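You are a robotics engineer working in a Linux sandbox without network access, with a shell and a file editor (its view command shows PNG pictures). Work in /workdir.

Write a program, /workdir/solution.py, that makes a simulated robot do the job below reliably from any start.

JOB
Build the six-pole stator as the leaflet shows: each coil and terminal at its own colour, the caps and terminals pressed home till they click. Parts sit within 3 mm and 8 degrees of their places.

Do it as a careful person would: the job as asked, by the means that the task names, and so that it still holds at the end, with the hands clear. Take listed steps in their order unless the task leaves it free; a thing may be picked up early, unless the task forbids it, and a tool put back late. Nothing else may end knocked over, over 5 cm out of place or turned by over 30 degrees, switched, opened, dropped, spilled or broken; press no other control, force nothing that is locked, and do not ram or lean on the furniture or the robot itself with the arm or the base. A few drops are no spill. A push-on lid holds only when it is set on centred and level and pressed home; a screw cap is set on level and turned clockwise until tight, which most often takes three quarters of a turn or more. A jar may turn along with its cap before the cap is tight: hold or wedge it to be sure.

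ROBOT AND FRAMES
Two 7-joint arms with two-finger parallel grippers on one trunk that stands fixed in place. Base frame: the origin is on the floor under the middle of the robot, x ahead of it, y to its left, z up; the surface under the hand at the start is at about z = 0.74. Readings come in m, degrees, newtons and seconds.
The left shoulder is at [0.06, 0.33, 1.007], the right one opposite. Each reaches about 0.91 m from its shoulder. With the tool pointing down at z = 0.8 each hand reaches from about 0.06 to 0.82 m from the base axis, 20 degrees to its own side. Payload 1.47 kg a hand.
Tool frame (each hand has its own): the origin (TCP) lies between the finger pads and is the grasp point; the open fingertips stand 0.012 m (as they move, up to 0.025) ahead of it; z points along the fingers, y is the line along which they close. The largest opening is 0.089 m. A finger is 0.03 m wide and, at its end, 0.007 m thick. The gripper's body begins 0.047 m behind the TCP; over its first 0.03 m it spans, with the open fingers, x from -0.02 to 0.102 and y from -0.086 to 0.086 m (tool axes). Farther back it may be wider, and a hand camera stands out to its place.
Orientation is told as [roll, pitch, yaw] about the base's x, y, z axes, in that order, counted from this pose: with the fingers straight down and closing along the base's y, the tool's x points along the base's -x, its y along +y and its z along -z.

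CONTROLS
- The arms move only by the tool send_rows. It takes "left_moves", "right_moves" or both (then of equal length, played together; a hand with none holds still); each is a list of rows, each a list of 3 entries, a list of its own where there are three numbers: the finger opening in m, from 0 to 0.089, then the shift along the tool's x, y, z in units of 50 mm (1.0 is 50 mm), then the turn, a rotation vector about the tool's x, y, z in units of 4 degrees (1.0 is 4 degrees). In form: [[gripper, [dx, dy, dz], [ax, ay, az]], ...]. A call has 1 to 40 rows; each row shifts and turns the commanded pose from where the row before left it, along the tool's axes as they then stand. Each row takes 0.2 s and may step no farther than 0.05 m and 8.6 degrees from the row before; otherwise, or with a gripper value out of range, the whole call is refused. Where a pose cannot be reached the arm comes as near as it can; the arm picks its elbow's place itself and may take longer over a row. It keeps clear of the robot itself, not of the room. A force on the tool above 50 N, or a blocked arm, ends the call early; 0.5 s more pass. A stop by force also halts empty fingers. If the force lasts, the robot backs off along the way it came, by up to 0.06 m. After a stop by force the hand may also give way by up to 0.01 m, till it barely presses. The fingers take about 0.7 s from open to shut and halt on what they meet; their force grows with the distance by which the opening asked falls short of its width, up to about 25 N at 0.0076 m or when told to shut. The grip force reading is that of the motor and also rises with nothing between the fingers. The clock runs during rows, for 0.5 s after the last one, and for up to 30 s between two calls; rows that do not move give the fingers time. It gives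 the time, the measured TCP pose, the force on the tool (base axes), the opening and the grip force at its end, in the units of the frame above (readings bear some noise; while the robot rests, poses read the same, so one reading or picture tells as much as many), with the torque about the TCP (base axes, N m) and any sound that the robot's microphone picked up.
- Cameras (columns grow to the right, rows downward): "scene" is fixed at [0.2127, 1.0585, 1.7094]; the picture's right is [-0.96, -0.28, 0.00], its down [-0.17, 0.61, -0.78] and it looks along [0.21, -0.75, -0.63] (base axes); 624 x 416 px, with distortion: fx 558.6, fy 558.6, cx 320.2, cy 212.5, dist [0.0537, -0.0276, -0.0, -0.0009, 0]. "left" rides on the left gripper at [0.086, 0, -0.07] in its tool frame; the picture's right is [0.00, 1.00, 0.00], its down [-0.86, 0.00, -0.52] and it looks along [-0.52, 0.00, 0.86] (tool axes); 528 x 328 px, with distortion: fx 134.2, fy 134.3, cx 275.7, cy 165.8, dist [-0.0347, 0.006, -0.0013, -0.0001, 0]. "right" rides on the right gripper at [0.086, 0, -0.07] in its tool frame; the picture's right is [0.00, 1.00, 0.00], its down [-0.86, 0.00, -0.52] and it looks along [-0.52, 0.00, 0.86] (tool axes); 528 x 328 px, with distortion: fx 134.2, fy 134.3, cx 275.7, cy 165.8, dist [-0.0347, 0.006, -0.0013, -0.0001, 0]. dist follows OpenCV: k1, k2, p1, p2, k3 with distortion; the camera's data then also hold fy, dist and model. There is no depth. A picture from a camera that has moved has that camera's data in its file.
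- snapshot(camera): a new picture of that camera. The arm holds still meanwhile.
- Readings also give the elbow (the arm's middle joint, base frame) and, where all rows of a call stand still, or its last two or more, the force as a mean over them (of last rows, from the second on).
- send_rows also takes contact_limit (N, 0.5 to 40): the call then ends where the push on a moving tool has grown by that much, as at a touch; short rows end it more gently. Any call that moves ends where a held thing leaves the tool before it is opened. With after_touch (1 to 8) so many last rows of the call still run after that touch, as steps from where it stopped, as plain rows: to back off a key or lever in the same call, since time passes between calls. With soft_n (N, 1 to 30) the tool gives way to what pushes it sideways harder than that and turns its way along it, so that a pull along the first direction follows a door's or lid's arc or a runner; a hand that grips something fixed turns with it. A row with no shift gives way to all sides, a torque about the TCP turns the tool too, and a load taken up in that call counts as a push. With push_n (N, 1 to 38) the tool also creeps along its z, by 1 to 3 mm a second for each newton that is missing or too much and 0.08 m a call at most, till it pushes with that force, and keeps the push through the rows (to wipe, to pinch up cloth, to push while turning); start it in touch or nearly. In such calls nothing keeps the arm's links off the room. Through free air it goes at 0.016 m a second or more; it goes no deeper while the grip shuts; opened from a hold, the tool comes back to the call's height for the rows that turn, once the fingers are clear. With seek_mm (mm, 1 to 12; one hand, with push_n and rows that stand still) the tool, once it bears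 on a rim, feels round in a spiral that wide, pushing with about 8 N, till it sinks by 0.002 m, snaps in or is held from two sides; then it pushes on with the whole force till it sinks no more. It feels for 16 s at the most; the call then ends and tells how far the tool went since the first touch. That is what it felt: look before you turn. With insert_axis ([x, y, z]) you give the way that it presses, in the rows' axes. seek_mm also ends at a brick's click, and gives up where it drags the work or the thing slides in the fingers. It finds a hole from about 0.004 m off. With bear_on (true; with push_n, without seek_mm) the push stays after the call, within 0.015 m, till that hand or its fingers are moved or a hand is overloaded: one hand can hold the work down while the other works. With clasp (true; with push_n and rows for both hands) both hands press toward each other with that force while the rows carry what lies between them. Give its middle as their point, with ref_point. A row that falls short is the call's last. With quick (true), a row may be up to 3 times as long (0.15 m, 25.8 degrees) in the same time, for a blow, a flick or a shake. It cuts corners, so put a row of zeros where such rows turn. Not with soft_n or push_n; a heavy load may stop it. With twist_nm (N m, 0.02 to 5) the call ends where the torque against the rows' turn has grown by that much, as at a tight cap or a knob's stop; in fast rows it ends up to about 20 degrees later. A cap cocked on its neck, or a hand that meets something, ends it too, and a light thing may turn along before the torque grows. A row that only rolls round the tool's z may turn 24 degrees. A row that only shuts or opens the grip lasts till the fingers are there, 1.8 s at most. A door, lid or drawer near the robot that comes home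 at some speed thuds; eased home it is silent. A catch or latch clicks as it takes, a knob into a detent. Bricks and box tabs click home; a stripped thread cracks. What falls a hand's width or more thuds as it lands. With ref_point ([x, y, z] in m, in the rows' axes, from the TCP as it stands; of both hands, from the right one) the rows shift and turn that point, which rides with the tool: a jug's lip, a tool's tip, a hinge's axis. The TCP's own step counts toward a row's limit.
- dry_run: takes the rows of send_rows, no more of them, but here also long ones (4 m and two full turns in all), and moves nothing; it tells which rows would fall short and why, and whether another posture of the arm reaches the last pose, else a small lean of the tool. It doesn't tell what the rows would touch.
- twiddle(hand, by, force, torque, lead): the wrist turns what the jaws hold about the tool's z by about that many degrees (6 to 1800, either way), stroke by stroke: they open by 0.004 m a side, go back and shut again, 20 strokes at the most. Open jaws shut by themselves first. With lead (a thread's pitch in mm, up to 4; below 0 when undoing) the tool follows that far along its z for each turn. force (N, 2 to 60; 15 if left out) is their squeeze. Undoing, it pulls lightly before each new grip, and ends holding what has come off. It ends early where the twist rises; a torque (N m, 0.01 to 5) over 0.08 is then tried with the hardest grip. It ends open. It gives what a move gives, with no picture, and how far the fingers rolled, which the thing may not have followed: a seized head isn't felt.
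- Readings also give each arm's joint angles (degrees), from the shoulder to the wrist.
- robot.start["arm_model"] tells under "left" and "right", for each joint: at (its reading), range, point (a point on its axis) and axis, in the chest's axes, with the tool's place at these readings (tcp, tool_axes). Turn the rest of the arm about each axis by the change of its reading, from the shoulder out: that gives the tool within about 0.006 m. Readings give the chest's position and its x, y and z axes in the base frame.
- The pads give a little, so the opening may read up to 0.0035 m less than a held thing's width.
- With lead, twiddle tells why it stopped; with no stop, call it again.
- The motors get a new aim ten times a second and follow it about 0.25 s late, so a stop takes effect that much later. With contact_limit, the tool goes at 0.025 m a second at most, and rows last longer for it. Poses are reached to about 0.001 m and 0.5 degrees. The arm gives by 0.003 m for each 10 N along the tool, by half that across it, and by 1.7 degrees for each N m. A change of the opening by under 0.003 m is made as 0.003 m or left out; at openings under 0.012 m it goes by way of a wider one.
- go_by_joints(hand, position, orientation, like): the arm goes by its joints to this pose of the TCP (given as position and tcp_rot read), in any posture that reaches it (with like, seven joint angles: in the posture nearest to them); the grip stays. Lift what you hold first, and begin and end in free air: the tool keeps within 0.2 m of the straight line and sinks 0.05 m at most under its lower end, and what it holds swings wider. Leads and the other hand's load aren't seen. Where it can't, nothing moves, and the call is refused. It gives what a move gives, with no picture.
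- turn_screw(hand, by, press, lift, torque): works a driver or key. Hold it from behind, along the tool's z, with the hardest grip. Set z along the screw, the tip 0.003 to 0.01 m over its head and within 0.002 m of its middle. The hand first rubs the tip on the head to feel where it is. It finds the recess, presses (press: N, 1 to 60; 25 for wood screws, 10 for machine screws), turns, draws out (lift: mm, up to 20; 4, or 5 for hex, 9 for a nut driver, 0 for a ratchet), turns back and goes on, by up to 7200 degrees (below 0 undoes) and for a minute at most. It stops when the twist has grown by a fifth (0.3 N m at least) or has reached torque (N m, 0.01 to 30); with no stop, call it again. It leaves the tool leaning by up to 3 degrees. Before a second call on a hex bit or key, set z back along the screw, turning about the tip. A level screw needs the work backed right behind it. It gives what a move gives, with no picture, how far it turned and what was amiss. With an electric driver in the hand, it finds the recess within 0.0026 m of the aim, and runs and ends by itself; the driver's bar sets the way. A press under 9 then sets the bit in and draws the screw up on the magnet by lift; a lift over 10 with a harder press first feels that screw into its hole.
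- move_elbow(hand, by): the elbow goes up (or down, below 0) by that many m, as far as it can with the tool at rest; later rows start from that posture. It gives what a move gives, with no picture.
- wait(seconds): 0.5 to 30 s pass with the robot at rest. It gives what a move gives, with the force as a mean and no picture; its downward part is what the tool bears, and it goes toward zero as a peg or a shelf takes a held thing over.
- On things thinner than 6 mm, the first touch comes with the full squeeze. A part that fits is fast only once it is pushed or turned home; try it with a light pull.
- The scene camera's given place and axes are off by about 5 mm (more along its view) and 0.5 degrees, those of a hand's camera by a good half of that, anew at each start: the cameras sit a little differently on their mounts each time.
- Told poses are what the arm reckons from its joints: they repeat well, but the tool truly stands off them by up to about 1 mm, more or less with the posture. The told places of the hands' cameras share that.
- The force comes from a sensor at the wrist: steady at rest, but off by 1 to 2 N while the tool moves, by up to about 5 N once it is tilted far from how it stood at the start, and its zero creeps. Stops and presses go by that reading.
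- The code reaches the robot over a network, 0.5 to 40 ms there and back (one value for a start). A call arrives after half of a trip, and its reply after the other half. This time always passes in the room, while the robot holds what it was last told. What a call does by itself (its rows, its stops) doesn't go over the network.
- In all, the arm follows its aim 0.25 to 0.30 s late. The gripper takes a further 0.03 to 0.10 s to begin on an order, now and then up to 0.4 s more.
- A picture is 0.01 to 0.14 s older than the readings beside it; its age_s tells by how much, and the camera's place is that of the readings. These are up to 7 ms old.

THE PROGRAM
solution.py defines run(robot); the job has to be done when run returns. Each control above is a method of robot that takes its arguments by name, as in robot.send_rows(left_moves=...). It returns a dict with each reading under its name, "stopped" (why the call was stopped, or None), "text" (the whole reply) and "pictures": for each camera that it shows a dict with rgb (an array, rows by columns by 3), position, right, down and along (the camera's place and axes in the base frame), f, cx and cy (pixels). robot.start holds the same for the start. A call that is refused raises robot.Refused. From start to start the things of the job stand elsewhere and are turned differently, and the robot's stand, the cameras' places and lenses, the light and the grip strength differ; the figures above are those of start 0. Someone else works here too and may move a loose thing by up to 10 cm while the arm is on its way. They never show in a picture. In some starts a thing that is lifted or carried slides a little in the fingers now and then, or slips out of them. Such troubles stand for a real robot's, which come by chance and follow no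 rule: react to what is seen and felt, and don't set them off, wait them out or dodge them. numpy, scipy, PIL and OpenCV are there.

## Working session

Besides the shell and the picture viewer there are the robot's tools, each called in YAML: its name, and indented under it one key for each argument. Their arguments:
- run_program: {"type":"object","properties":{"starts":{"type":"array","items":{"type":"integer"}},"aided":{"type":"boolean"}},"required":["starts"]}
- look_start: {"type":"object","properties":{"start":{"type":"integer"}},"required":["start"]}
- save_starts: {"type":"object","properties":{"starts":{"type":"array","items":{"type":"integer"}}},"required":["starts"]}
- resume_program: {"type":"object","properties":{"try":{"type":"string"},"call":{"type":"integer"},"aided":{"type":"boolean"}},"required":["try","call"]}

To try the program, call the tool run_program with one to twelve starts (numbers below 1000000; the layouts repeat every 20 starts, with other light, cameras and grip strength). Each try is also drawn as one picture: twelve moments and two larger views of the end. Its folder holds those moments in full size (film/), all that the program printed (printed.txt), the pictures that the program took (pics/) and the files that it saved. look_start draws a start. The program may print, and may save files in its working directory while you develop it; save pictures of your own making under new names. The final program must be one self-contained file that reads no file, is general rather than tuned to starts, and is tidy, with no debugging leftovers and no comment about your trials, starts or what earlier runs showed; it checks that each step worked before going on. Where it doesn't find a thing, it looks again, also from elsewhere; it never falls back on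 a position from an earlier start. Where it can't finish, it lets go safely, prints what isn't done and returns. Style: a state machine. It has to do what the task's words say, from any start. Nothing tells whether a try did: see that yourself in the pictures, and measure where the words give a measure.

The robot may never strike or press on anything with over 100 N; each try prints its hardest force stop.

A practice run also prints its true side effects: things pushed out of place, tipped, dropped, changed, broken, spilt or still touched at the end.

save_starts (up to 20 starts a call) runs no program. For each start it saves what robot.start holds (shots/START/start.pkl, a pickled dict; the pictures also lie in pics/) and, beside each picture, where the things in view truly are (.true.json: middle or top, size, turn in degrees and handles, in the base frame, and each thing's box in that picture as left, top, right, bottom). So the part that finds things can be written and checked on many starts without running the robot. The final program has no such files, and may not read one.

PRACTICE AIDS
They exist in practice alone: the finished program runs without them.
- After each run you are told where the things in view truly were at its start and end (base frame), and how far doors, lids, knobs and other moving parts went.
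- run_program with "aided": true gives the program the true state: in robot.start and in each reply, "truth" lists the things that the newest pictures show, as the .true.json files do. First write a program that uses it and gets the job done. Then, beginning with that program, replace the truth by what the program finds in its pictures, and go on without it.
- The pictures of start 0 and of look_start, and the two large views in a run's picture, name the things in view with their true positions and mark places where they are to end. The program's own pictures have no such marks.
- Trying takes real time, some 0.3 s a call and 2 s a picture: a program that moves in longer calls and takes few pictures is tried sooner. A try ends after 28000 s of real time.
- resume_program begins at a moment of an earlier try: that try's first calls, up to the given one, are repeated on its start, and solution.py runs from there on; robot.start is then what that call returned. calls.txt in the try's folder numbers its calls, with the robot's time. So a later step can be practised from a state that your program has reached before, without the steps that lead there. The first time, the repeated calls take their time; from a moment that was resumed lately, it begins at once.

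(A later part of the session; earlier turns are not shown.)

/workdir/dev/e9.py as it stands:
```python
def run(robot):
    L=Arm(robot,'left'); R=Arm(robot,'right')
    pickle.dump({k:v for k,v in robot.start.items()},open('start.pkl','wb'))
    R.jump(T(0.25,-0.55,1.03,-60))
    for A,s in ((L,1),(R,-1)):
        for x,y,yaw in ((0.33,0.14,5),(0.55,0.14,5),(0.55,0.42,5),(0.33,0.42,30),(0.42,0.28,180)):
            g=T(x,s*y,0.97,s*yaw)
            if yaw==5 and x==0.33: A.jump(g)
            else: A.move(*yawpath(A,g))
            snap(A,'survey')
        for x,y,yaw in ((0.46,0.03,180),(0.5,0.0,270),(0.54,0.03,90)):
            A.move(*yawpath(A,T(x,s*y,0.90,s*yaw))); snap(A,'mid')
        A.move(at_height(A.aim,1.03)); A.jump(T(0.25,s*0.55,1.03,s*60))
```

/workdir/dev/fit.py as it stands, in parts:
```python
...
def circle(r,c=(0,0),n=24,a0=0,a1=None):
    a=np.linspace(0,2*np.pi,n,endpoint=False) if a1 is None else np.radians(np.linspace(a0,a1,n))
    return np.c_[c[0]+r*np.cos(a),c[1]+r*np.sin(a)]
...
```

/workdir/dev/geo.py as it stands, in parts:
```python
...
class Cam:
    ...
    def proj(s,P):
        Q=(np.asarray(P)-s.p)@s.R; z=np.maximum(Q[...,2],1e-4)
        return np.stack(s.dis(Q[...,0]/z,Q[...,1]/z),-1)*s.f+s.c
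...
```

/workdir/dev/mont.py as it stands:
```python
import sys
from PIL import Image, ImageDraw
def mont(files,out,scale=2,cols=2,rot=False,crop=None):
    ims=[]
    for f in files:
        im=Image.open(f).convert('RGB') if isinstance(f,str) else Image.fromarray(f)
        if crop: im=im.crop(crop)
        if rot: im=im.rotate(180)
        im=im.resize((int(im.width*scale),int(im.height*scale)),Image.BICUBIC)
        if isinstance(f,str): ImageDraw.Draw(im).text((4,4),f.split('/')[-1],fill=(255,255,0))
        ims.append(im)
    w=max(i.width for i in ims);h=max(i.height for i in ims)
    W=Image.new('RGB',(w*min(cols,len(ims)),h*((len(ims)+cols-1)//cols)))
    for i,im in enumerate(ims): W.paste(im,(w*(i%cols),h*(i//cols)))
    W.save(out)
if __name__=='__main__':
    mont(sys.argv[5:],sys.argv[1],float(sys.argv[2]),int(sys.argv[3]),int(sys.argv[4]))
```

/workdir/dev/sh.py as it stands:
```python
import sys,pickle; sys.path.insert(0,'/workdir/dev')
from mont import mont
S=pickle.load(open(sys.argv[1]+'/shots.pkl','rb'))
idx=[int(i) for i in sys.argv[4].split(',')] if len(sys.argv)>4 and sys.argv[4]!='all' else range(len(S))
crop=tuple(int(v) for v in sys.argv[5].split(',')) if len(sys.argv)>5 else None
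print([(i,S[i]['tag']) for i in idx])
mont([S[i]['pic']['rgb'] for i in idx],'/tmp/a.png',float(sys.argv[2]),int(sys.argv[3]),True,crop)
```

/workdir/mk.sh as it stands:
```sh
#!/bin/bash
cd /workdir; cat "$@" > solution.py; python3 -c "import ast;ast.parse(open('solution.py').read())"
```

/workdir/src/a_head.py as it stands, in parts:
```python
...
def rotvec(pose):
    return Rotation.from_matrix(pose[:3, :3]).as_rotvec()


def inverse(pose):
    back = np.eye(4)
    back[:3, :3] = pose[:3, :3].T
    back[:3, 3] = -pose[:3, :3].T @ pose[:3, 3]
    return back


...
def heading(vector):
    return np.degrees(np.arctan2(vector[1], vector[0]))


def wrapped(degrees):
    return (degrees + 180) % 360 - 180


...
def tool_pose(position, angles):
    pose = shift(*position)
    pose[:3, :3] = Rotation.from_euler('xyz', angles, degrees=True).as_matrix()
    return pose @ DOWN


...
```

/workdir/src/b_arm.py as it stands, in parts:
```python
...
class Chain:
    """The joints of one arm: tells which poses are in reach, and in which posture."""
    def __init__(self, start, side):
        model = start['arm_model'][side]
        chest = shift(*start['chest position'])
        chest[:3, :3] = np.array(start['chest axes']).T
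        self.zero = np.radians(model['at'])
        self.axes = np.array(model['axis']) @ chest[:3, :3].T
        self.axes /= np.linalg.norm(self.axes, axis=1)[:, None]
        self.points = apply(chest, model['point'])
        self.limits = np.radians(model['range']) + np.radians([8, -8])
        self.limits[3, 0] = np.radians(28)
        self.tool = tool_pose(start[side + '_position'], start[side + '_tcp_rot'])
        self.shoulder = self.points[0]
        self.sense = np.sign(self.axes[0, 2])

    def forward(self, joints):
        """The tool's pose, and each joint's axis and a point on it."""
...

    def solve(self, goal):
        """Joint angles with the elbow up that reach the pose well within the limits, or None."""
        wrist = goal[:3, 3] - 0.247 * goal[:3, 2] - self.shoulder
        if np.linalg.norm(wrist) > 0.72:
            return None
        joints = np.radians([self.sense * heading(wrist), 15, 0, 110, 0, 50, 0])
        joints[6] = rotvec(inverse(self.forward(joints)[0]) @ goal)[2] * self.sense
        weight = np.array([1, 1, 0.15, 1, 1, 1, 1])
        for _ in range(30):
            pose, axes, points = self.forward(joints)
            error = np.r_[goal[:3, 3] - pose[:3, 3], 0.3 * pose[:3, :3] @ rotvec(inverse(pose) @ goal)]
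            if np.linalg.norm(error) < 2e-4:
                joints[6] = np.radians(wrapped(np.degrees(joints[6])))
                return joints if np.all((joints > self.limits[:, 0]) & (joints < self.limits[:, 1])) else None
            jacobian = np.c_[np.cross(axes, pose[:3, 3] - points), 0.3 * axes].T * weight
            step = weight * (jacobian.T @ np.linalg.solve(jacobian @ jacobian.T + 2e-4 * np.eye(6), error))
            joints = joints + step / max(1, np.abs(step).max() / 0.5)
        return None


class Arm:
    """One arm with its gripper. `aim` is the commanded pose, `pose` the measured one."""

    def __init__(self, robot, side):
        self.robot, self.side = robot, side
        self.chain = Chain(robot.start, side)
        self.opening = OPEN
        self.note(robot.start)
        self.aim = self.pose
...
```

run_program:
  starts: [20,27,31,35,36,42]
  aided: true

```text
start 20: the program crashed; ended at 6 s after 5 calls; force stops 0; side effects: none; picture: runs/012_start20/film.png
truly, at the start (base frame, m): yellow-topped pole coil middle [0.427, -0.053, 0.774], turned 85.0 degrees; green-topped pole coil middle [0.719, 0.137, 0.774], turned -173.0 degrees; red-topped pole coil middle [0.403, 0.274, 0.774], turned 95.0 degrees; yellow-topped pole coil middle [0.701, 0.015, 0.774], turned -52.0 degrees; green-topped pole coil middle [0.504, 0.197, 0.774], turned 56.0 degrees; red-topped pole coil middle [0.588, 0.221, 0.774], turned 140.0 degrees; cream pole wedge middle [0.538, 0.092, 0.774], turned -48.0 degrees; cream pole wedge middle [0.46, 0.144, 0.774], turned -84.0 degrees; cream pole wedge middle [0.574, 0.357, 0.774], turned 156.0 degrees; cream pole wedge middle [0.711, 0.348, 0.774], turned -133.0 degrees; cream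 pole wedge middle [0.689, 0.457, 0.774], turned 60.0 degrees; cream pole wedge middle [0.593, 0.291, 0.774], turned -4.0 degrees; black connection ring middle [0.645, -0.268, 0.747], turned 73.0 degrees; white push cap middle [0.636, -0.468, 0.747], turned -4.0 degrees; white push cap middle [0.568, -0.482, 0.747], turned -177.0 degrees; white push cap middle [0.73, -0.458, 0.747], turned -121.0 degrees
truly, at the end (base frame, m): yellow-topped pole coil middle [0.427, -0.053, 0.774], turned 85.0 degrees; green-topped pole coil middle [0.719, 0.137, 0.774], turned -173.0 degrees; red-topped pole coil middle [0.403, 0.274, 0.774], turned 95.0 degrees; yellow-topped pole coil middle [0.701, 0.015, 0.774], turned -52.0 degrees; green-topped pole coil middle [0.504, 0.197, 0.774], turned 56.0 degrees; red-topped pole coil middle [0.588, 0.221, 0.774], turned 140.0 degrees; cream pole wedge middle [0.538, 0.092, 0.774], turned -48.0 degrees; cream pole wedge middle [0.46, 0.144, 0.774], turned -84.0 degrees; cream pole wedge middle [0.574, 0.357, 0.774], turned 156.0 degrees; cream pole wedge middle [0.711, 0.348, 0.774], turned -133.0 degrees; cream pole wedge middle [0.689, 0.457, 0.774], turned 60.0 degrees; cream pole wedge middle [0.593, 0.291, 0.774], turned -4.0 degrees; black connection ring middle [0.645, -0.268, 0.747], turned 73.0 degrees; white push cap middle [0.636, -0.468, 0.747], turned -4.0 degrees; white push cap middle [0.568, -0.482, 0.747], turned -177.0 degrees; white push cap middle [0.73, -0.458, 0.747], turned -121.0 degrees
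Traceback (most recent call last):
  File "solution.py", line 248, in run
    else: A.move(*yawpath(A,g))
                  ~~~~~~~^^^^^
  File "solution.py", line 234, in yawpath
    q=arm.chain.solve(goal); d=np.degrees((q[6]-arm.joints[6])-(q[0]-arm.joints[0]))*-arm.chain.sense
                                           ~^^^
TypeError: 'NoneType' object is not subscriptable

start 27: the program crashed; ended at 7 s after 5 calls; force stops 0; side effects: none; picture: runs/012_start27/film.png
truly, at the start (base frame, m): yellow-topped pole coil middle [0.249, 0.122, 0.774], turned 80.0 degrees; green-topped pole coil middle [0.473, 0.205, 0.774], turned -150.0 degrees; red-topped pole coil middle [0.422, 0.343, 0.774], turned 53.0 degrees; yellow-topped pole coil middle [0.419, 0.114, 0.774], turned -108.0 degrees; green-topped pole coil middle [0.282, 0.221, 0.774], turned 52.0 degrees; red-topped pole coil middle [0.537, 0.253, 0.774], turned 161.0 degrees; cream pole wedge middle [0.357, 0.141, 0.774], turned 55.0 degrees; cream pole wedge middle [0.259, -0.063, 0.774], turned -97.0 degrees; cream pole wedge middle [0.347, 0.332, 0.774], turned 138.0 degrees; cream pole wedge middle [0.27, 0.015, 0.774], turned -147.0 degrees; cream pole wedge middle [0.456, 0.416, 0.774], turned -161.0 degrees; cream pole wedge middle [0.275, 0.311, 0.774], turned -125.0 degrees; black connection ring middle [0.427, -0.276, 0.747], turned -86.0 degrees; white push cap middle [0.532, -0.279, 0.747], turned -63.0 degrees; white push cap middle [0.515, -0.427, 0.747], turned 77.0 degrees; white push cap middle [0.568, -0.258, 0.747], turned -33.0 degrees
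truly, at the end (base frame, m): yellow-topped pole coil middle [0.249, 0.122, 0.774], turned 80.0 degrees; green-topped pole coil middle [0.473, 0.205, 0.774], turned -150.0 degrees; red-topped pole coil middle [0.422, 0.343, 0.774], turned 53.0 degrees; yellow-topped pole coil middle [0.419, 0.114, 0.774], turned -108.0 degrees; green-topped pole coil middle [0.282, 0.221, 0.774], turned 52.0 degrees; red-topped pole coil middle [0.537, 0.253, 0.774], turned 161.0 degrees; cream pole wedge middle [0.357, 0.141, 0.774], turned 55.0 degrees; cream pole wedge middle [0.259, -0.063, 0.774], turned -97.0 degrees; cream pole wedge middle [0.347, 0.332, 0.774], turned 138.0 degrees; cream pole wedge middle [0.27, 0.015, 0.774], turned -147.0 degrees; cream pole wedge middle [0.456, 0.416, 0.774], turned -161.0 degrees; cream pole wedge middle [0.275, 0.311, 0.774], turned -125.0 degrees; black connection ring middle [0.427, -0.276, 0.747], turned -86.0 degrees; white push cap middle [0.532, -0.279, 0.747], turned -63.0 degrees; white push cap middle [0.515, -0.427, 0.747], turned 77.0 degrees; white push cap middle [0.568, -0.258, 0.747], turned -33.0 degrees
Traceback (most recent call last):
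  File "solution.py", line 248, in run
    else: A.move(*yawpath(A,g))
                  ~~~~~~~^^^^^
  File "solution.py", line 234, in yawpath
    q=arm.chain.solve(goal); d=np.degrees((q[6]-arm.joints[6])-(q[0]-arm.joints[0]))*-arm.chain.sense
                                           ~^^^
TypeError: 'NoneType' object is not subscriptable

start 31: the program crashed; ended at 6 s after 5 calls; force stops 0; side effects: none; picture: runs/012_start31/film.png
truly, at the start (base frame, m): yellow-topped pole coil middle [0.4, 0.141, 0.774], turned -26.0 degrees; green-topped pole coil middle [0.541, 0.322, 0.774], turned -124.0 degrees; red-topped pole coil middle [0.465, 0.413, 0.774], turned 133.0 degrees; yellow-topped pole coil middle [0.724, 0.225, 0.774], turned 31.0 degrees; green-topped pole coil middle [0.571, 0.228, 0.774], turned 153.0 degrees; red-topped pole coil middle [0.62, 0.429, 0.774], turned -44.0 degrees; cream pole wedge middle [0.843, 0.428, 0.774], turned 78.0 degrees; cream pole wedge middle [0.744, 0.127, 0.774], turned 173.0 degrees; cream pole wedge middle [0.715, 0.285, 0.774], turned 124.0 degrees; cream pole wedge middle [0.632, 0.205, 0.774], turned 148.0 degrees; cream pole wedge middle [0.464, 0.287, 0.774], turned -73.0 degrees; cream pole wedge middle [0.689, 0.541, 0.774], turned -34.0 degrees; black connection ring middle [0.586, -0.13, 0.747], turned -111.0 degrees; white push cap middle [0.465, -0.257, 0.747], turned 64.0 degrees; white push cap middle [0.609, -0.3, 0.747], turned 40.0 degrees; white push cap middle [0.712, -0.355, 0.747], turned 44.0 degrees
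truly, at the end (base frame, m): yellow-topped pole coil middle [0.4, 0.141, 0.774], turned -26.0 degrees; green-topped pole coil middle [0.541, 0.322, 0.774], turned -124.0 degrees; red-topped pole coil middle [0.465, 0.413, 0.774], turned 133.0 degrees; yellow-topped pole coil middle [0.724, 0.225, 0.774], turned 31.0 degrees; green-topped pole coil middle [0.571, 0.228, 0.774], turned 153.0 degrees; red-topped pole coil middle [0.62, 0.429, 0.774], turned -44.0 degrees; cream pole wedge middle [0.843, 0.428, 0.774], turned 78.0 degrees; cream pole wedge middle [0.744, 0.127, 0.774], turned 173.0 degrees; cream pole wedge middle [0.715, 0.285, 0.774], turned 124.0 degrees; cream pole wedge middle [0.632, 0.205, 0.774], turned 148.0 degrees; cream pole wedge middle [0.464, 0.287, 0.774], turned -73.0 degrees; cream pole wedge middle [0.689, 0.541, 0.774], turned -34.0 degrees; black connection ring middle [0.586, -0.13, 0.747], turned -111.0 degrees; white push cap middle [0.465, -0.257, 0.747], turned 64.0 degrees; white push cap middle [0.609, -0.3, 0.747], turned 40.0 degrees; white push cap middle [0.712, -0.355, 0.747], turned 44.0 degrees
Traceback (most recent call last):
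  File "solution.py", line 248, in run
    else: A.move(*yawpath(A,g))
                  ~~~~~~~^^^^^
  File "solution.py", line 234, in yawpath
    q=arm.chain.solve(goal); d=np.degrees((q[6]-arm.joints[6])-(q[0]-arm.joints[0]))*-arm.chain.sense
                                           ~^^^
TypeError: 'NoneType' object is not subscriptable

start 35: the program crashed; ended at 5 s after 5 calls; force stops 0; side effects: none; picture: runs/012_start35/film.png
truly, at the start (base frame, m): yellow-topped pole coil middle [0.414, 0.011, 0.774], turned -84.0 degrees; green-topped pole coil middle [0.556, 0.171, 0.774], turned 95.0 degrees; red-topped pole coil middle [0.454, 0.198, 0.774], turned 157.0 degrees; yellow-topped pole coil middle [0.596, 0.08, 0.774], turned 151.0 degrees; green-topped pole coil middle [0.48, 0.135, 0.774], turned 162.0 degrees; red-topped pole coil middle [0.598, 0.255, 0.774], turned -155.0 degrees; cream pole wedge middle [0.454, 0.063, 0.774], turned 161.0 degrees; cream pole wedge middle [0.662, 0.204, 0.774], turned -59.0 degrees; cream pole wedge middle [0.682, 0.118, 0.774], turned 24.0 degrees; cream pole wedge middle [0.733, 0.052, 0.774], turned -30.0 degrees; cream pole wedge middle [0.791, 0.369, 0.774], turned 39.0 degrees; cream pole wedge middle [0.529, 0.077, 0.774], turned 148.0 degrees; black connection ring middle [0.704, -0.285, 0.747], turned 93.0 degrees; white push cap middle [0.643, -0.466, 0.747], turned -53.0 degrees; white push cap middle [0.541, -0.45, 0.747], turned -12.0 degrees; white push cap middle [0.579, -0.396, 0.747], turned -127.0 degrees
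truly, at the end (base frame, m): yellow-topped pole coil middle [0.414, 0.011, 0.774], turned -84.0 degrees; green-topped pole coil middle [0.556, 0.171, 0.774], turned 95.0 degrees; red-topped pole coil middle [0.454, 0.198, 0.774], turned 157.0 degrees; yellow-topped pole coil middle [0.596, 0.08, 0.774], turned 151.0 degrees; green-topped pole coil middle [0.48, 0.135, 0.774], turned 162.0 degrees; red-topped pole coil middle [0.598, 0.255, 0.774], turned -155.0 degrees; cream pole wedge middle [0.454, 0.063, 0.774], turned 161.0 degrees; cream pole wedge middle [0.662, 0.204, 0.774], turned -59.0 degrees; cream pole wedge middle [0.682, 0.118, 0.774], turned 24.0 degrees; cream pole wedge middle [0.733, 0.052, 0.774], turned -30.0 degrees; cream pole wedge middle [0.791, 0.369, 0.774], turned 39.0 degrees; cream pole wedge middle [0.529, 0.077, 0.774], turned 148.0 degrees; black connection ring middle [0.704, -0.285, 0.747], turned 93.0 degrees; white push cap middle [0.643, -0.466, 0.747], turned -53.0 degrees; white push cap middle [0.541, -0.45, 0.747], turned -12.0 degrees; white push cap middle [0.579, -0.396, 0.747], turned -127.0 degrees
Traceback (most recent call last):
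  File "solution.py", line 248, in run
    else: A.move(*yawpath(A,g))
                  ~~~~~~~^^^^^
  File "solution.py", line 234, in yawpath
    q=arm.chain.solve(goal); d=np.degrees((q[6]-arm.joints[6])-(q[0]-arm.joints[0]))*-arm.chain.sense
                                           ~^^^
TypeError: 'NoneType' object is not subscriptable

start 36: the program crashed; ended at 5 s after 5 calls; force stops 0; side effects: none; picture: runs/012_start36/film.png
truly, at the start (base frame, m): yellow-topped pole coil middle [0.375, 0.053, 0.774], turned -136.0 degrees; green-topped pole coil middle [0.44, 0.171, 0.774], turned -114.0 degrees; red-topped pole coil middle [0.359, 0.27, 0.774], turned 13.0 degrees; yellow-topped pole coil middle [0.507, 0.183, 0.774], turned 174.0 degrees; green-topped pole coil middle [0.432, 0.262, 0.774], turned -123.0 degrees; red-topped pole coil middle [0.467, 0.353, 0.774], turned 67.0 degrees; cream pole wedge middle [0.346, -0.086, 0.774], turned 97.0 degrees; cream pole wedge middle [0.467, 0.436, 0.774], turned -173.0 degrees; cream pole wedge middle [0.542, 0.296, 0.774], turned 137.0 degrees; cream pole wedge middle [0.617, 0.228, 0.774], turned 179.0 degrees; cream pole wedge middle [0.479, 0.108, 0.774], turned -20.0 degrees; cream pole wedge middle [0.412, 0.329, 0.774], turned -7.0 degrees; black connection ring middle [0.618, -0.232, 0.747], turned -71.0 degrees; white push cap middle [0.435, -0.372, 0.747], turned 159.0 degrees; white push cap middle [0.496, -0.331, 0.747], turned -55.0 degrees; white push cap middle [0.812, -0.231, 0.747], turned -40.0 degrees
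truly, at the end (base frame, m): yellow-topped pole coil middle [0.375, 0.053, 0.774], turned -136.0 degrees; green-topped pole coil middle [0.44, 0.171, 0.774], turned -114.0 degrees; red-topped pole coil middle [0.359, 0.27, 0.774], turned 13.0 degrees; yellow-topped pole coil middle [0.507, 0.183, 0.774], turned 174.0 degrees; green-topped pole coil middle [0.432, 0.262, 0.774], turned -123.0 degrees; red-topped pole coil middle [0.467, 0.353, 0.774], turned 67.0 degrees; cream pole wedge middle [0.346, -0.086, 0.774], turned 97.0 degrees; cream pole wedge middle [0.467, 0.436, 0.774], turned -173.0 degrees; cream pole wedge middle [0.542, 0.296, 0.774], turned 137.0 degrees; cream pole wedge middle [0.617, 0.228, 0.774], turned 179.0 degrees; cream pole wedge middle [0.479, 0.108, 0.774], turned -20.0 degrees; cream pole wedge middle [0.412, 0.329, 0.774], turned -7.0 degrees; black connection ring middle [0.618, -0.232, 0.747], turned -71.0 degrees; white push cap middle [0.435, -0.372, 0.747], turned 159.0 degrees; white push cap middle [0.496, -0.331, 0.747], turned -55.0 degrees; white push cap middle [0.812, -0.231, 0.747], turned -40.0 degrees
Traceback (most recent call last):
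  File "solution.py", line 248, in run
    else: A.move(*yawpath(A,g))
                  ~~~~~~~^^^^^
  File "solution.py", line 234, in yawpath
    q=arm.chain.solve(goal); d=np.degrees((q[6]-arm.joints[6])-(q[0]-arm.joints[0]))*-arm.chain.sense
                                           ~^^^
TypeError: 'NoneType' object is not subscriptable

start 42: the program crashed; ended at 6 s after 5 calls; force stops 0; side effects: none; picture: runs/012_start42/film.png
truly, at the start (base frame, m): yellow-topped pole coil middle [0.319, 0.053, 0.774], turned -13.0 degrees; green-topped pole coil middle [0.387, 0.12, 0.774], turned 178.0 degrees; red-topped pole coil middle [0.369, 0.4, 0.774], turned 4.0 degrees; yellow-topped pole coil middle [0.426, 0.192, 0.774], turned 157.0 degrees; green-topped pole coil middle [0.342, 0.203, 0.774], turned 88.0 degrees; red-topped pole coil middle [0.429, 0.296, 0.774], turned -97.0 degrees; cream pole wedge middle [0.325, -0.007, 0.774], turned 133.0 degrees; cream pole wedge middle [0.573, 0.188, 0.774], turned -88.0 degrees; cream pole wedge middle [0.608, -0.195, 0.774], turned -54.0 degrees; cream pole wedge middle [0.31, 0.308, 0.774], turned -40.0 degrees; cream pole wedge middle [0.556, 0.125, 0.774], turned 143.0 degrees; cream pole wedge middle [0.494, 0.236, 0.774], turned 76.0 degrees; black connection ring middle [0.482, -0.223, 0.747], turned -75.0 degrees; white push cap middle [0.428, -0.349, 0.747], turned -171.0 degrees; white push cap middle [0.573, -0.371, 0.747], turned -73.0 degrees; yellow phase terminal middle [0.29, -0.303, 0.747], turned -82.0 degrees
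truly, at the end (base frame, m): yellow-topped pole coil middle [0.319, 0.053, 0.774], turned -13.0 degrees; green-topped pole coil middle [0.387, 0.12, 0.774], turned 178.0 degrees; red-topped pole coil middle [0.369, 0.4, 0.774], turned 4.0 degrees; yellow-topped pole coil middle [0.426, 0.192, 0.774], turned 157.0 degrees; green-topped pole coil middle [0.342, 0.203, 0.774], turned 88.0 degrees; red-topped pole coil middle [0.429, 0.296, 0.774], turned -97.0 degrees; cream pole wedge middle [0.325, -0.007, 0.774], turned 133.0 degrees; cream pole wedge middle [0.573, 0.188, 0.774], turned -88.0 degrees; cream pole wedge middle [0.608, -0.195, 0.774], turned -54.0 degrees; cream pole wedge middle [0.31, 0.308, 0.774], turned -40.0 degrees; cream pole wedge middle [0.556, 0.125, 0.774], turned 143.0 degrees; cream pole wedge middle [0.494, 0.236, 0.774], turned 76.0 degrees; black connection ring middle [0.482, -0.223, 0.747], turned -75.0 degrees; white push cap middle [0.428, -0.349, 0.747], turned -171.0 degrees; white push cap middle [0.573, -0.371, 0.747], turned -73.0 degrees; white push cap middle [0.632, -0.251, 0.747], turned 171.0 degrees
Traceback (most recent call last):
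  File "solution.py", line 248, in run
    else: A.move(*yawpath(A,g))
                  ~~~~~~~^^^^^
  File "solution.py", line 234, in yawpath
    q=arm.chain.solve(goal); d=np.degrees((q[6]-arm.joints[6])-(q[0]-arm.joints[0]))*-arm.chain.sense
                                           ~^^^
TypeError: 'NoneType' object is not subscriptable
```

```bash
cd /workdir; ls runs; python3 dev/sh.py runs/012_start20 0.95 4 all
```

```text
002_start1
003_start1
004_start1
005_start1
006_start1
007_start1
008_start1
009_start1
010_start1
011_start21
012_start20
012_start27
012_start31
012_start35
012_start36
012_start42
[(0, 'survey'), (1, 'survey')]
```

View /tmp/a.png

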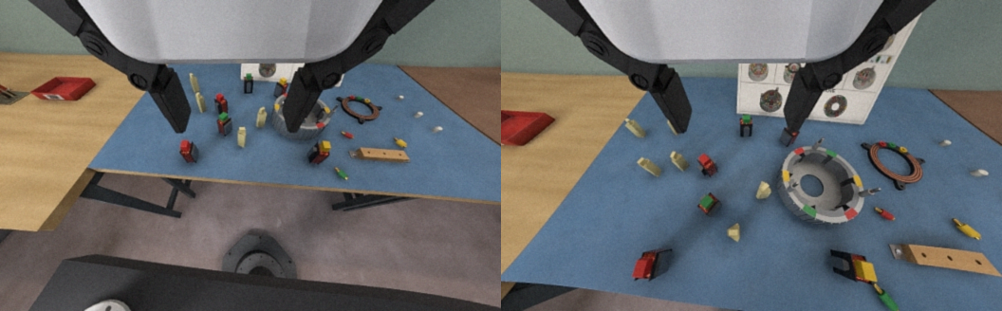

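```bash
cd /workdir; python3 - <<'EOF'
p='/workdir/src/b_arm.py'; s=open(p).read()
a=s.index('    def solve(self, goal):'); b=s.index('class Arm:')
s=s[:a]+'''    def solve(self, goal, swivels=(0, 30, -30, 60, -60)):
        """Joint angles with the elbow high that reach the pose well within the limits, or None."""
        wrist = goal[:3, 3] - 0.247 * goal[:3, 2] - self.shoulder
        if np.linalg.norm(wrist) > 0.72:
            return None
        for swivel in swivels:
            joints = np.radians([self.sense * heading(wrist) - swivel, 15, swivel, 110, 0, 50, 0])
            joints[6] = rotvec(inverse(self.forward(joints)[0]) @ goal)[2] * self.sense
            joints = self.follow(joints, goal, np.array([1, 1, 0.05, 1, 1, 1, 1]))
            if joints is None:
                return None
            joints[6] = np.radians(wrapped(np.degrees(joints[6])))
            if self.allows(joints):
                return joints
        return None

    def follow(self, joints, goal, weight=np.ones(7)):
        """The joint angles near the given ones that put the tool at the pose, or None."""
        for _ in range(30):
            pose, axes, points = self.forward(joints)
            error = np.r_[goal[:3, 3] - pose[:3, 3], 0.3 * pose[:3, :3] @ rotvec(inverse(pose) @ goal)]
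            if np.linalg.norm(error) < 2e-4:
                return joints
            jacobian = np.c_[np.cross(axes, pose[:3, 3] - points), 0.3 * axes].T * weight
            step = weight * (jacobian.T @ np.linalg.solve(jacobian @ jacobian.T + 2e-4 * np.eye(6), error))
            joints = joints + step / max(1, np.abs(step).max() / 0.5)
        return None

    def allows(self, joints):
        return bool(np.all((joints > self.limits[:, 0]) & (joints < self.limits[:, 1])))


'''+s[b:]
open(p,'w').write(s)
EOF
cat > dev/reach.py <<'EOF'
import pickle,json,time
for f in ('a_head','b_arm'): exec(open(f'/workdir/src/{f}.py').read())
np.set_printoptions(precision=0,suppress=True,linewidth=170)
s=pickle.load(open('/workdir/shots/1/start.pkl','rb'))
for side,sg in(('left',1),('right',-1)):
    c=Chain(s,side)
    for x,y,yaw,z in ((0.33,0.14,5,.97),(0.55,0.14,5,.97),(0.55,0.42,5,.97),(0.55,0.42,25,.97),(0.33,0.42,30,.97),(0.33,0.42,50,.97),(0.42,0.28,180,.97),(0.46,0.03,180,.9),(0.5,0.0,270,.9),(0.54,0.03,90,.9),(0.25,0.33,180,0.82),(0.27,0.33,180,0.82)):
        q=c.solve(tool_pose([x,sg*y,z],[0,0,sg*yaw])); print(side,x,y,yaw,None if q is None else np.degrees(q))
    for r in (0.3,0.45,0.6,0.7):
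        print(r,[yaw for yaw in range(-30,30,2) if c.solve(tool_pose([0.06+r,0.33*sg,0.82],[0,0,yaw])) is None])
EOF
python3 dev/reach.py | head -16
```

```text
left 0.33 0.14 5 [  35.  -28.    0.  143.   -0.   65. -140.]
left 0.55 0.14 5 [  21.   10.    0.  104.    0.   66. -154.]
left 0.55 0.42 5 None
left 0.55 0.42 25 [ -10.    5.    0.  110.    0.   65. -165.]
left 0.33 0.42 30 [  18.  -44.  -30.  149.  -21.   73. -148.]
left 0.33 0.42 50 [ -18.  -38.    0.  149.    0.   68. -148.]
left 0.42 0.28 180 [  8. -20.  -0. 137.  -0.  64.   8.]
left 0.46 0.03 180 [ 37.  10.  -0. 116.  -0.  54.  37.]
left 0.5 0.0 270 [ 37.  19.  -0. 104.   0.  57. 127.]
left 0.54 0.03 90 [ 32.  22.   0. 100.  -0.  59. -58.]
left 0.25 0.33 180 None
left 0.27 0.33 180 None
0.3 []
0.45 []
0.6 []
0.7 []
```

```bash
cd /workdir; sed -i 's/(0.55,0.42,5),(0.33,0.42,30)/(0.55,0.42,30),(0.33,0.42,50)/' dev/e9.py; sed -i 's/self.limits = np.radians(model\[.range.\]) + np.radians(\[8, -8\])/self.limits = np.radians(model['"'"'range'"'"']) + np.radians([6, -6])/; s/self.limits\[3, 0\] = np.radians(28)/self.limits[3] = np.radians([28, model['"'"'range'"'"'][3][1] - 3])/' src/b_arm.py; grep -n "limits" src/b_arm.py; ./mk.sh src/a_head.py src/b_arm.py dev/exp.py dev/e9.py
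```

```text
25:        self.limits = np.radians(model['range']) + np.radians([6, -6])
26:        self.limits[3] = np.radians([28, model['range'][3][1] - 3])
43:        """Joint angles with the elbow high that reach the pose well within the limits, or None."""
71:        return bool(np.all((joints > self.limits[:, 0]) & (joints < self.limits[:, 1])))
```

run_program:
  starts: [20,27,31,42]
  aided: true

```text
start 20: the program ran to its end; ended at 76 s after 37 calls; force stops 0; side effects: none; picture: runs/013_start20/film.png
truly, at the start (base frame, m): yellow-topped pole coil middle [0.427, -0.053, 0.774], turned 85.0 degrees; green-topped pole coil middle [0.719, 0.137, 0.774], turned -173.0 degrees; red-topped pole coil middle [0.403, 0.274, 0.774], turned 95.0 degrees; yellow-topped pole coil middle [0.701, 0.015, 0.774], turned -52.0 degrees; green-topped pole coil middle [0.504, 0.197, 0.774], turned 56.0 degrees; red-topped pole coil middle [0.588, 0.221, 0.774], turned 140.0 degrees; cream pole wedge middle [0.538, 0.092, 0.774], turned -48.0 degrees; cream pole wedge middle [0.46, 0.144, 0.774], turned -84.0 degrees; cream pole wedge middle [0.574, 0.357, 0.774], turned 156.0 degrees; cream pole wedge middle [0.711, 0.348, 0.774], turned -133.0 degrees; cream pole wedge middle [0.689, 0.457, 0.774], turned 60.0 degrees; cream pole wedge middle [0.593, 0.291, 0.774], turned -4.0 degrees; black connection ring middle [0.645, -0.268, 0.747], turned 73.0 degrees; white push cap middle [0.636, -0.468, 0.747], turned -4.0 degrees; white push cap middle [0.568, -0.482, 0.747], turned -177.0 degrees; white push cap middle [0.73, -0.458, 0.747], turned -121.0 degrees
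truly, at the end (base frame, m): yellow-topped pole coil middle [0.427, -0.053, 0.774], turned 85.0 degrees; green-topped pole coil middle [0.719, 0.137, 0.774], turned -173.0 degrees; red-topped pole coil middle [0.403, 0.274, 0.774], turned 95.0 degrees; yellow-topped pole coil middle [0.701, 0.015, 0.774], turned -52.0 degrees; green-topped pole coil middle [0.504, 0.197, 0.774], turned 56.0 degrees; red-topped pole coil middle [0.588, 0.221, 0.774], turned 140.0 degrees; cream pole wedge middle [0.538, 0.092, 0.774], turned -48.0 degrees; cream pole wedge middle [0.46, 0.144, 0.774], turned -84.0 degrees; cream pole wedge middle [0.574, 0.357, 0.774], turned 156.0 degrees; cream pole wedge middle [0.711, 0.348, 0.774], turned -133.0 degrees; cream pole wedge middle [0.689, 0.457, 0.774], turned 60.0 degrees; cream pole wedge middle [0.593, 0.291, 0.774], turned -4.0 degrees; black connection ring middle [0.645, -0.268, 0.747], turned 73.0 degrees; white push cap middle [0.636, -0.468, 0.747], turned -4.0 degrees; white push cap middle [0.568, -0.482, 0.747], turned -177.0 degrees; white push cap middle [0.73, -0.458, 0.747], turned -121.0 degrees

start 27: the program ran to its end; ended at 76 s after 37 calls; force stops 0; side effects: none; picture: runs/013_start27/film.png
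truly, at the start (base frame, m): yellow-topped pole coil middle [0.249, 0.122, 0.774], turned 80.0 degrees; green-topped pole coil middle [0.473, 0.205, 0.774], turned -150.0 degrees; red-topped pole coil middle [0.422, 0.343, 0.774], turned 53.0 degrees; yellow-topped pole coil middle [0.419, 0.114, 0.774], turned -108.0 degrees; green-topped pole coil middle [0.282, 0.221, 0.774], turned 52.0 degrees; red-topped pole coil middle [0.537, 0.253, 0.774], turned 161.0 degrees; cream pole wedge middle [0.357, 0.141, 0.774], turned 55.0 degrees; cream pole wedge middle [0.259, -0.063, 0.774], turned -97.0 degrees; cream pole wedge middle [0.347, 0.332, 0.774], turned 138.0 degrees; cream pole wedge middle [0.27, 0.015, 0.774], turned -147.0 degrees; cream pole wedge middle [0.456, 0.416, 0.774], turned -161.0 degrees; cream pole wedge middle [0.275, 0.311, 0.774], turned -125.0 degrees; black connection ring middle [0.427, -0.276, 0.747], turned -86.0 degrees; white push cap middle [0.532, -0.279, 0.747], turned -63.0 degrees; white push cap middle [0.515, -0.427, 0.747], turned 77.0 degrees; white push cap middle [0.568, -0.258, 0.747], turned -33.0 degrees
truly, at the end (base frame, m): yellow-topped pole coil middle [0.249, 0.122, 0.774], turned 80.0 degrees; green-topped pole coil middle [0.473, 0.205, 0.774], turned -150.0 degrees; red-topped pole coil middle [0.422, 0.343, 0.774], turned 53.0 degrees; yellow-topped pole coil middle [0.419, 0.114, 0.774], turned -108.0 degrees; green-topped pole coil middle [0.282, 0.221, 0.774], turned 52.0 degrees; red-topped pole coil middle [0.537, 0.253, 0.774], turned 161.0 degrees; cream pole wedge middle [0.357, 0.141, 0.774], turned 55.0 degrees; cream pole wedge middle [0.259, -0.063, 0.774], turned -97.0 degrees; cream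 pole wedge middle [0.347, 0.332, 0.774], turned 138.0 degrees; cream pole wedge middle [0.27, 0.015, 0.774], turned -147.0 degrees; cream pole wedge middle [0.456, 0.416, 0.774], turned -161.0 degrees; cream pole wedge middle [0.275, 0.311, 0.774], turned -125.0 degrees; black connection ring middle [0.427, -0.276, 0.747], turned -86.0 degrees; white push cap middle [0.532, -0.279, 0.747], turned -63.0 degrees; white push cap middle [0.515, -0.427, 0.747], turned 77.0 degrees; white push cap middle [0.568, -0.258, 0.747], turned -33.0 degrees

start 31: the program ran to its end; ended at 76 s after 37 calls; force stops 0; side effects: none; picture: runs/013_start31/film.png
truly, at the start (base frame, m): yellow-topped pole coil middle [0.4, 0.141, 0.774], turned -26.0 degrees; green-topped pole coil middle [0.541, 0.322, 0.774], turned -124.0 degrees; red-topped pole coil middle [0.465, 0.413, 0.774], turned 133.0 degrees; yellow-topped pole coil middle [0.724, 0.225, 0.774], turned 31.0 degrees; green-topped pole coil middle [0.571, 0.228, 0.774], turned 153.0 degrees; red-topped pole coil middle [0.62, 0.429, 0.774], turned -44.0 degrees; cream pole wedge middle [0.843, 0.428, 0.774], turned 78.0 degrees; cream pole wedge middle [0.744, 0.127, 0.774], turned 173.0 degrees; cream pole wedge middle [0.715, 0.285, 0.774], turned 124.0 degrees; cream pole wedge middle [0.632, 0.205, 0.774], turned 148.0 degrees; cream pole wedge middle [0.464, 0.287, 0.774], turned -73.0 degrees; cream pole wedge middle [0.689, 0.541, 0.774], turned -34.0 degrees; black connection ring middle [0.586, -0.13, 0.747], turned -111.0 degrees; white push cap middle [0.465, -0.257, 0.747], turned 64.0 degrees; white push cap middle [0.609, -0.3, 0.747], turned 40.0 degrees; white push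 cap middle [0.712, -0.355, 0.747], turned 44.0 degrees
truly, at the end (base frame, m): yellow-topped pole coil middle [0.4, 0.141, 0.774], turned -26.0 degrees; green-topped pole coil middle [0.541, 0.322, 0.774], turned -124.0 degrees; red-topped pole coil middle [0.465, 0.413, 0.774], turned 133.0 degrees; yellow-topped pole coil middle [0.724, 0.225, 0.774], turned 31.0 degrees; green-topped pole coil middle [0.571, 0.228, 0.774], turned 153.0 degrees; red-topped pole coil middle [0.62, 0.429, 0.774], turned -44.0 degrees; cream pole wedge middle [0.843, 0.428, 0.774], turned 78.0 degrees; cream pole wedge middle [0.744, 0.127, 0.774], turned 173.0 degrees; cream pole wedge middle [0.715, 0.285, 0.774], turned 124.0 degrees; cream pole wedge middle [0.632, 0.205, 0.774], turned 148.0 degrees; cream pole wedge middle [0.464, 0.287, 0.774], turned -73.0 degrees; cream pole wedge middle [0.689, 0.541, 0.774], turned -34.0 degrees; black connection ring middle [0.586, -0.13, 0.747], turned -111.0 degrees; white push cap middle [0.465, -0.257, 0.747], turned 64.0 degrees; white push cap middle [0.609, -0.3, 0.747], turned 40.0 degrees; white push cap middle [0.712, -0.355, 0.747], turned 44.0 degrees

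start 42: the program ran to its end; ended at 77 s after 37 calls; force stops 0; side effects: none; picture: runs/013_start42/film.png
truly, at the start (base frame, m): yellow-topped pole coil middle [0.319, 0.053, 0.774], turned -13.0 degrees; green-topped pole coil middle [0.387, 0.12, 0.774], turned 178.0 degrees; red-topped pole coil middle [0.369, 0.4, 0.774], turned 4.0 degrees; yellow-topped pole coil middle [0.426, 0.192, 0.774], turned 157.0 degrees; green-topped pole coil middle [0.342, 0.203, 0.774], turned 88.0 degrees; red-topped pole coil middle [0.429, 0.296, 0.774], turned -97.0 degrees; cream pole wedge middle [0.325, -0.007, 0.774], turned 133.0 degrees; cream pole wedge middle [0.573, 0.188, 0.774], turned -88.0 degrees; cream pole wedge middle [0.608, -0.195, 0.774], turned -54.0 degrees; cream pole wedge middle [0.31, 0.308, 0.774], turned -40.0 degrees; cream pole wedge middle [0.556, 0.125, 0.774], turned 143.0 degrees; cream pole wedge middle [0.494, 0.236, 0.774], turned 76.0 degrees; black connection ring middle [0.482, -0.223, 0.747], turned -75.0 degrees; white push cap middle [0.428, -0.349, 0.747], turned -171.0 degrees; white push cap middle [0.573, -0.371, 0.747], turned -73.0 degrees; yellow phase terminal middle [0.29, -0.303, 0.747], turned -82.0 degrees
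truly, at the end (base frame, m): yellow-topped pole coil middle [0.319, 0.053, 0.774], turned -13.0 degrees; green-topped pole coil middle [0.387, 0.12, 0.774], turned 178.0 degrees; red-topped pole coil middle [0.369, 0.4, 0.774], turned 4.0 degrees; yellow-topped pole coil middle [0.426, 0.192, 0.774], turned 157.0 degrees; green-topped pole coil middle [0.342, 0.203, 0.774], turned 88.0 degrees; red-topped pole coil middle [0.429, 0.296, 0.774], turned -97.0 degrees; cream pole wedge middle [0.325, -0.007, 0.774], turned 133.0 degrees; cream pole wedge middle [0.573, 0.188, 0.774], turned -88.0 degrees; cream pole wedge middle [0.608, -0.195, 0.774], turned -54.0 degrees; cream pole wedge middle [0.31, 0.308, 0.774], turned -40.0 degrees; cream pole wedge middle [0.556, 0.125, 0.774], turned 143.0 degrees; cream pole wedge middle [0.494, 0.236, 0.774], turned 76.0 degrees; black connection ring middle [0.482, -0.223, 0.747], turned -75.0 degrees; white push cap middle [0.428, -0.349, 0.747], turned -171.0 degrees; white push cap middle [0.573, -0.371, 0.747], turned -73.0 degrees; white push cap middle [0.632, -0.251, 0.747], turned 171.0 degrees
```

```bash
cd /workdir; python3 dev/sh.py runs/013_start27 0.95 4 all
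```

```text
[(0, 'survey'), (1, 'survey'), (2, 'survey'), (3, 'survey'), (4, 'survey'), (5, 'mid'), (6, 'mid'), (7, 'mid'), (8, 'survey'), (9, 'survey'), (10, 'survey'), (11, 'survey'), (12, 'survey'), (13, 'mid'), (14, 'mid'), (15, 'mid')]
```

View /tmp/a.png

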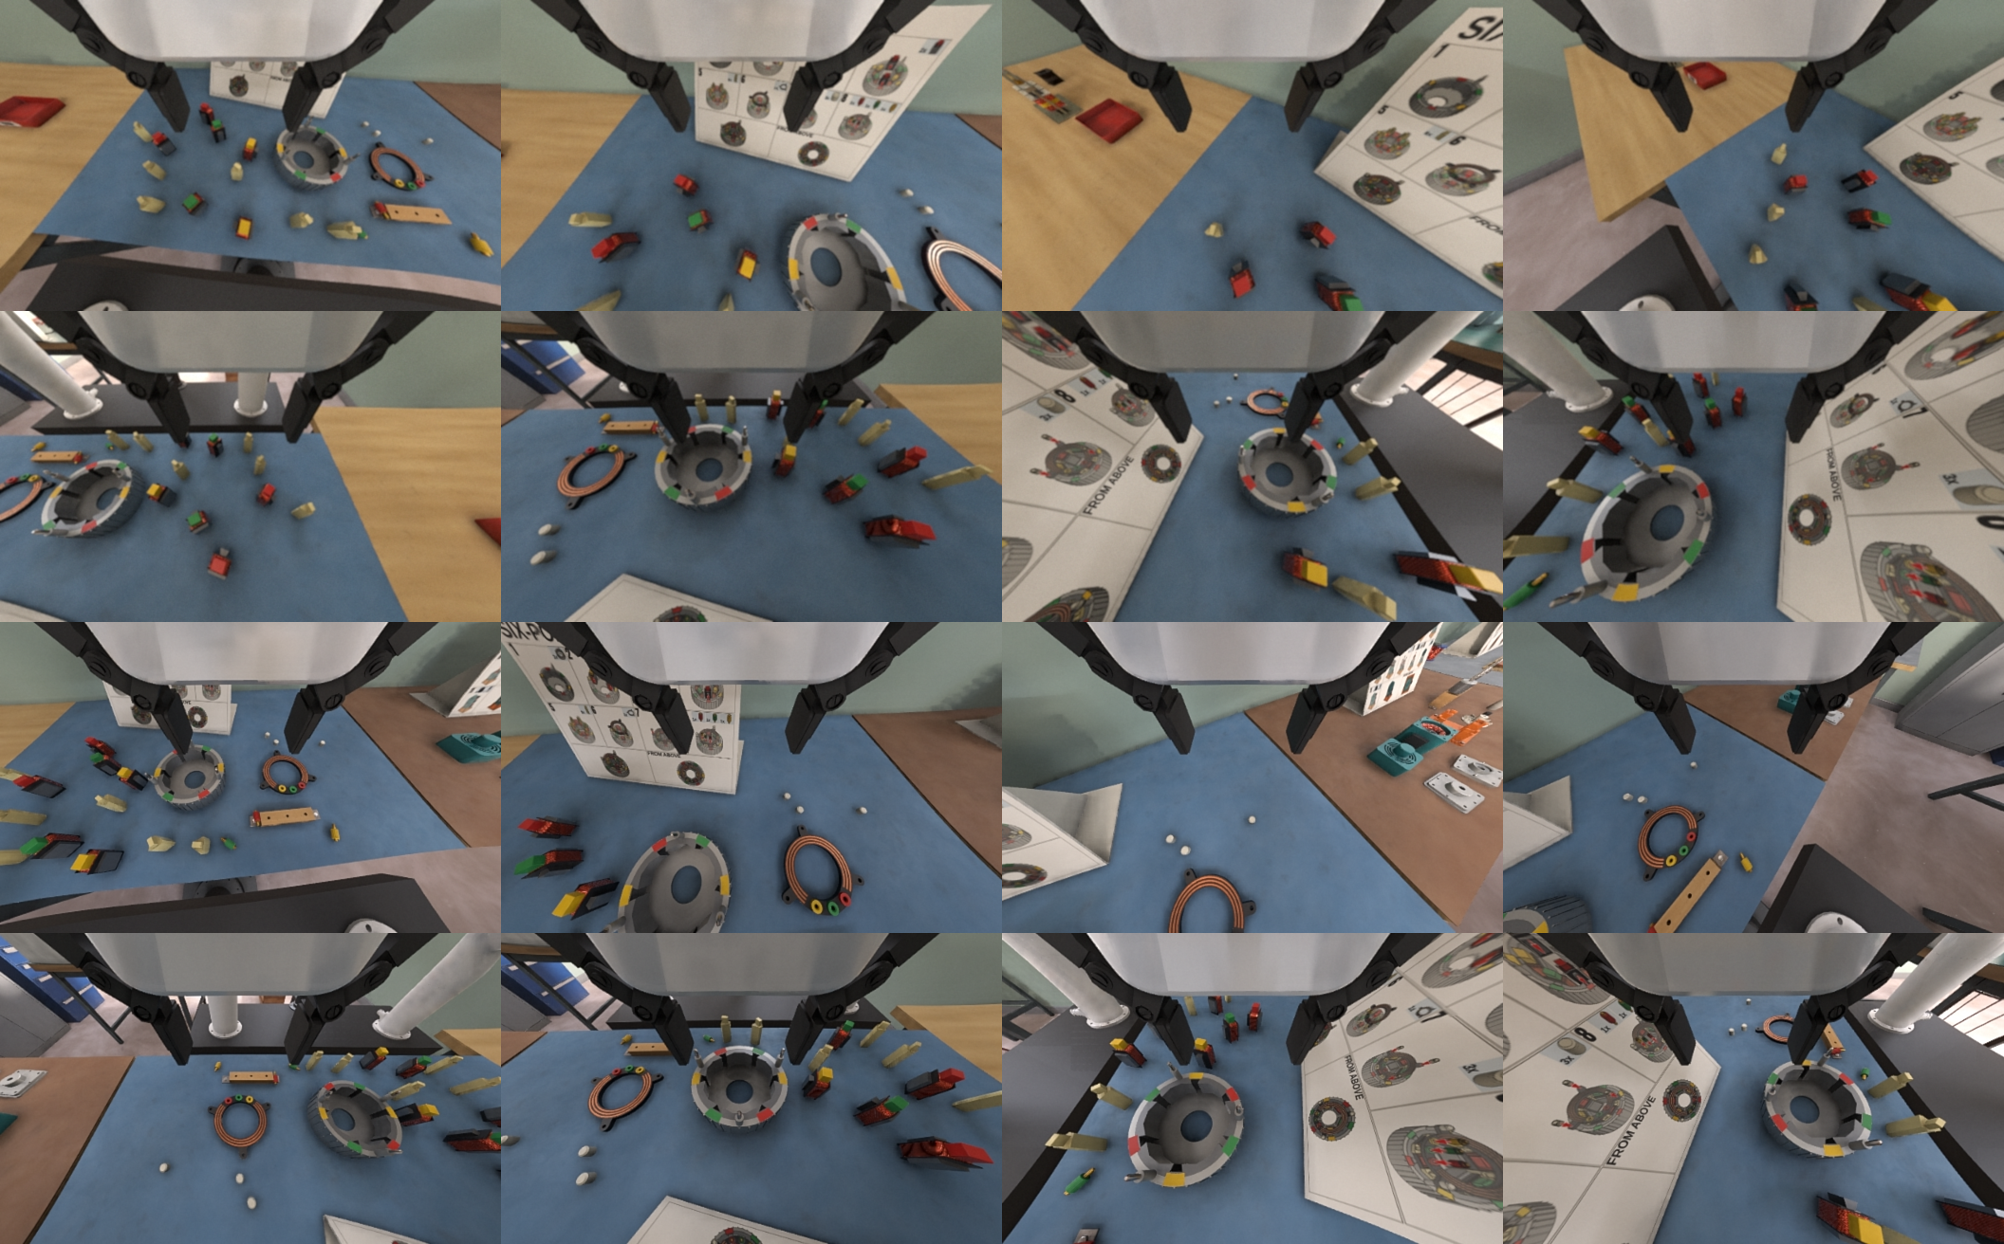

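```bash
cd /workdir; cat > /tmp/v.py <<'EOF'
import sys,pickle; sys.path.insert(0,'/workdir/dev')
from geo import *
from mont import mont
S=pickle.load(open('runs/013_start27/shots.pkl','rb'))
ims=[]
for i in (1,2,9,10):
    im=cv2.resize(S[i]['pic']['rgb'],None,fx=1.8,fy=1.8,interpolation=cv2.INTER_CUBIC)
    for u in range(0,528,50):
        for v in range(0,328,50):
            cv2.circle(im,(int(u*1.8),int(v*1.8)),2,(255,0,255),-1)
            if v==300: cv2.putText(im,str(u),(int(u*1.8),int(v*1.8)-4),0,0.4,(255,255,0))
            if u==0: cv2.putText(im,str(v),(4,int(v*1.8)+12),0,0.4,(255,255,0))
    ims.append(im)
mont(ims,'/tmp/a.png',1,2)
EOF
python3 /tmp/v.py; python3 - <<'EOF'
import sys,pickle; sys.path.insert(0,'/workdir/dev')
from geo import *
from mont import mont
S=pickle.load(open('/workdir/runs/005_start1/shots.pkl','rb'))
corr=pickle.load(open('/workdir/dev/ba4.pkl','rb'))[0]
ims=[]
for k in (0,2,4,6):
    s=S[k]; c=Cam(s['pic'],corr['right']); L=s['last']
    R=Rot.from_euler('xyz',L['right_tcp_rot'],degrees=True).as_matrix()@np.diag([-1.,1,-1]); p=np.array(L['right_position'])
    y,z=np.meshgrid(np.arange(-5,90,0.2),np.arange(-70,35,0.2))
    P=np.stack([np.full_like(y,15),y,z],-1)*1e-3@R.T+p
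    uv=c.proj(P).astype(np.float32); im=cv2.remap(c.rgb,uv[...,0],uv[...,1],cv2.INTER_CUBIC)
    im=(255*(im/255.)**0.55).astype(np.uint8)
    for a in range(0,90,10):
        for b in range(-70,35,10): cv2.circle(im,(int((a+5)*5),int((b+70)*5)),2,(255,255,0) if a and b else (255,0,0),-1)
    ims.append(im); print(L['right_width'])
mont(ims,'/tmp/b.png',1,4)
EOF
```

```text
0.0888
0.04
0.0199
0.0
```

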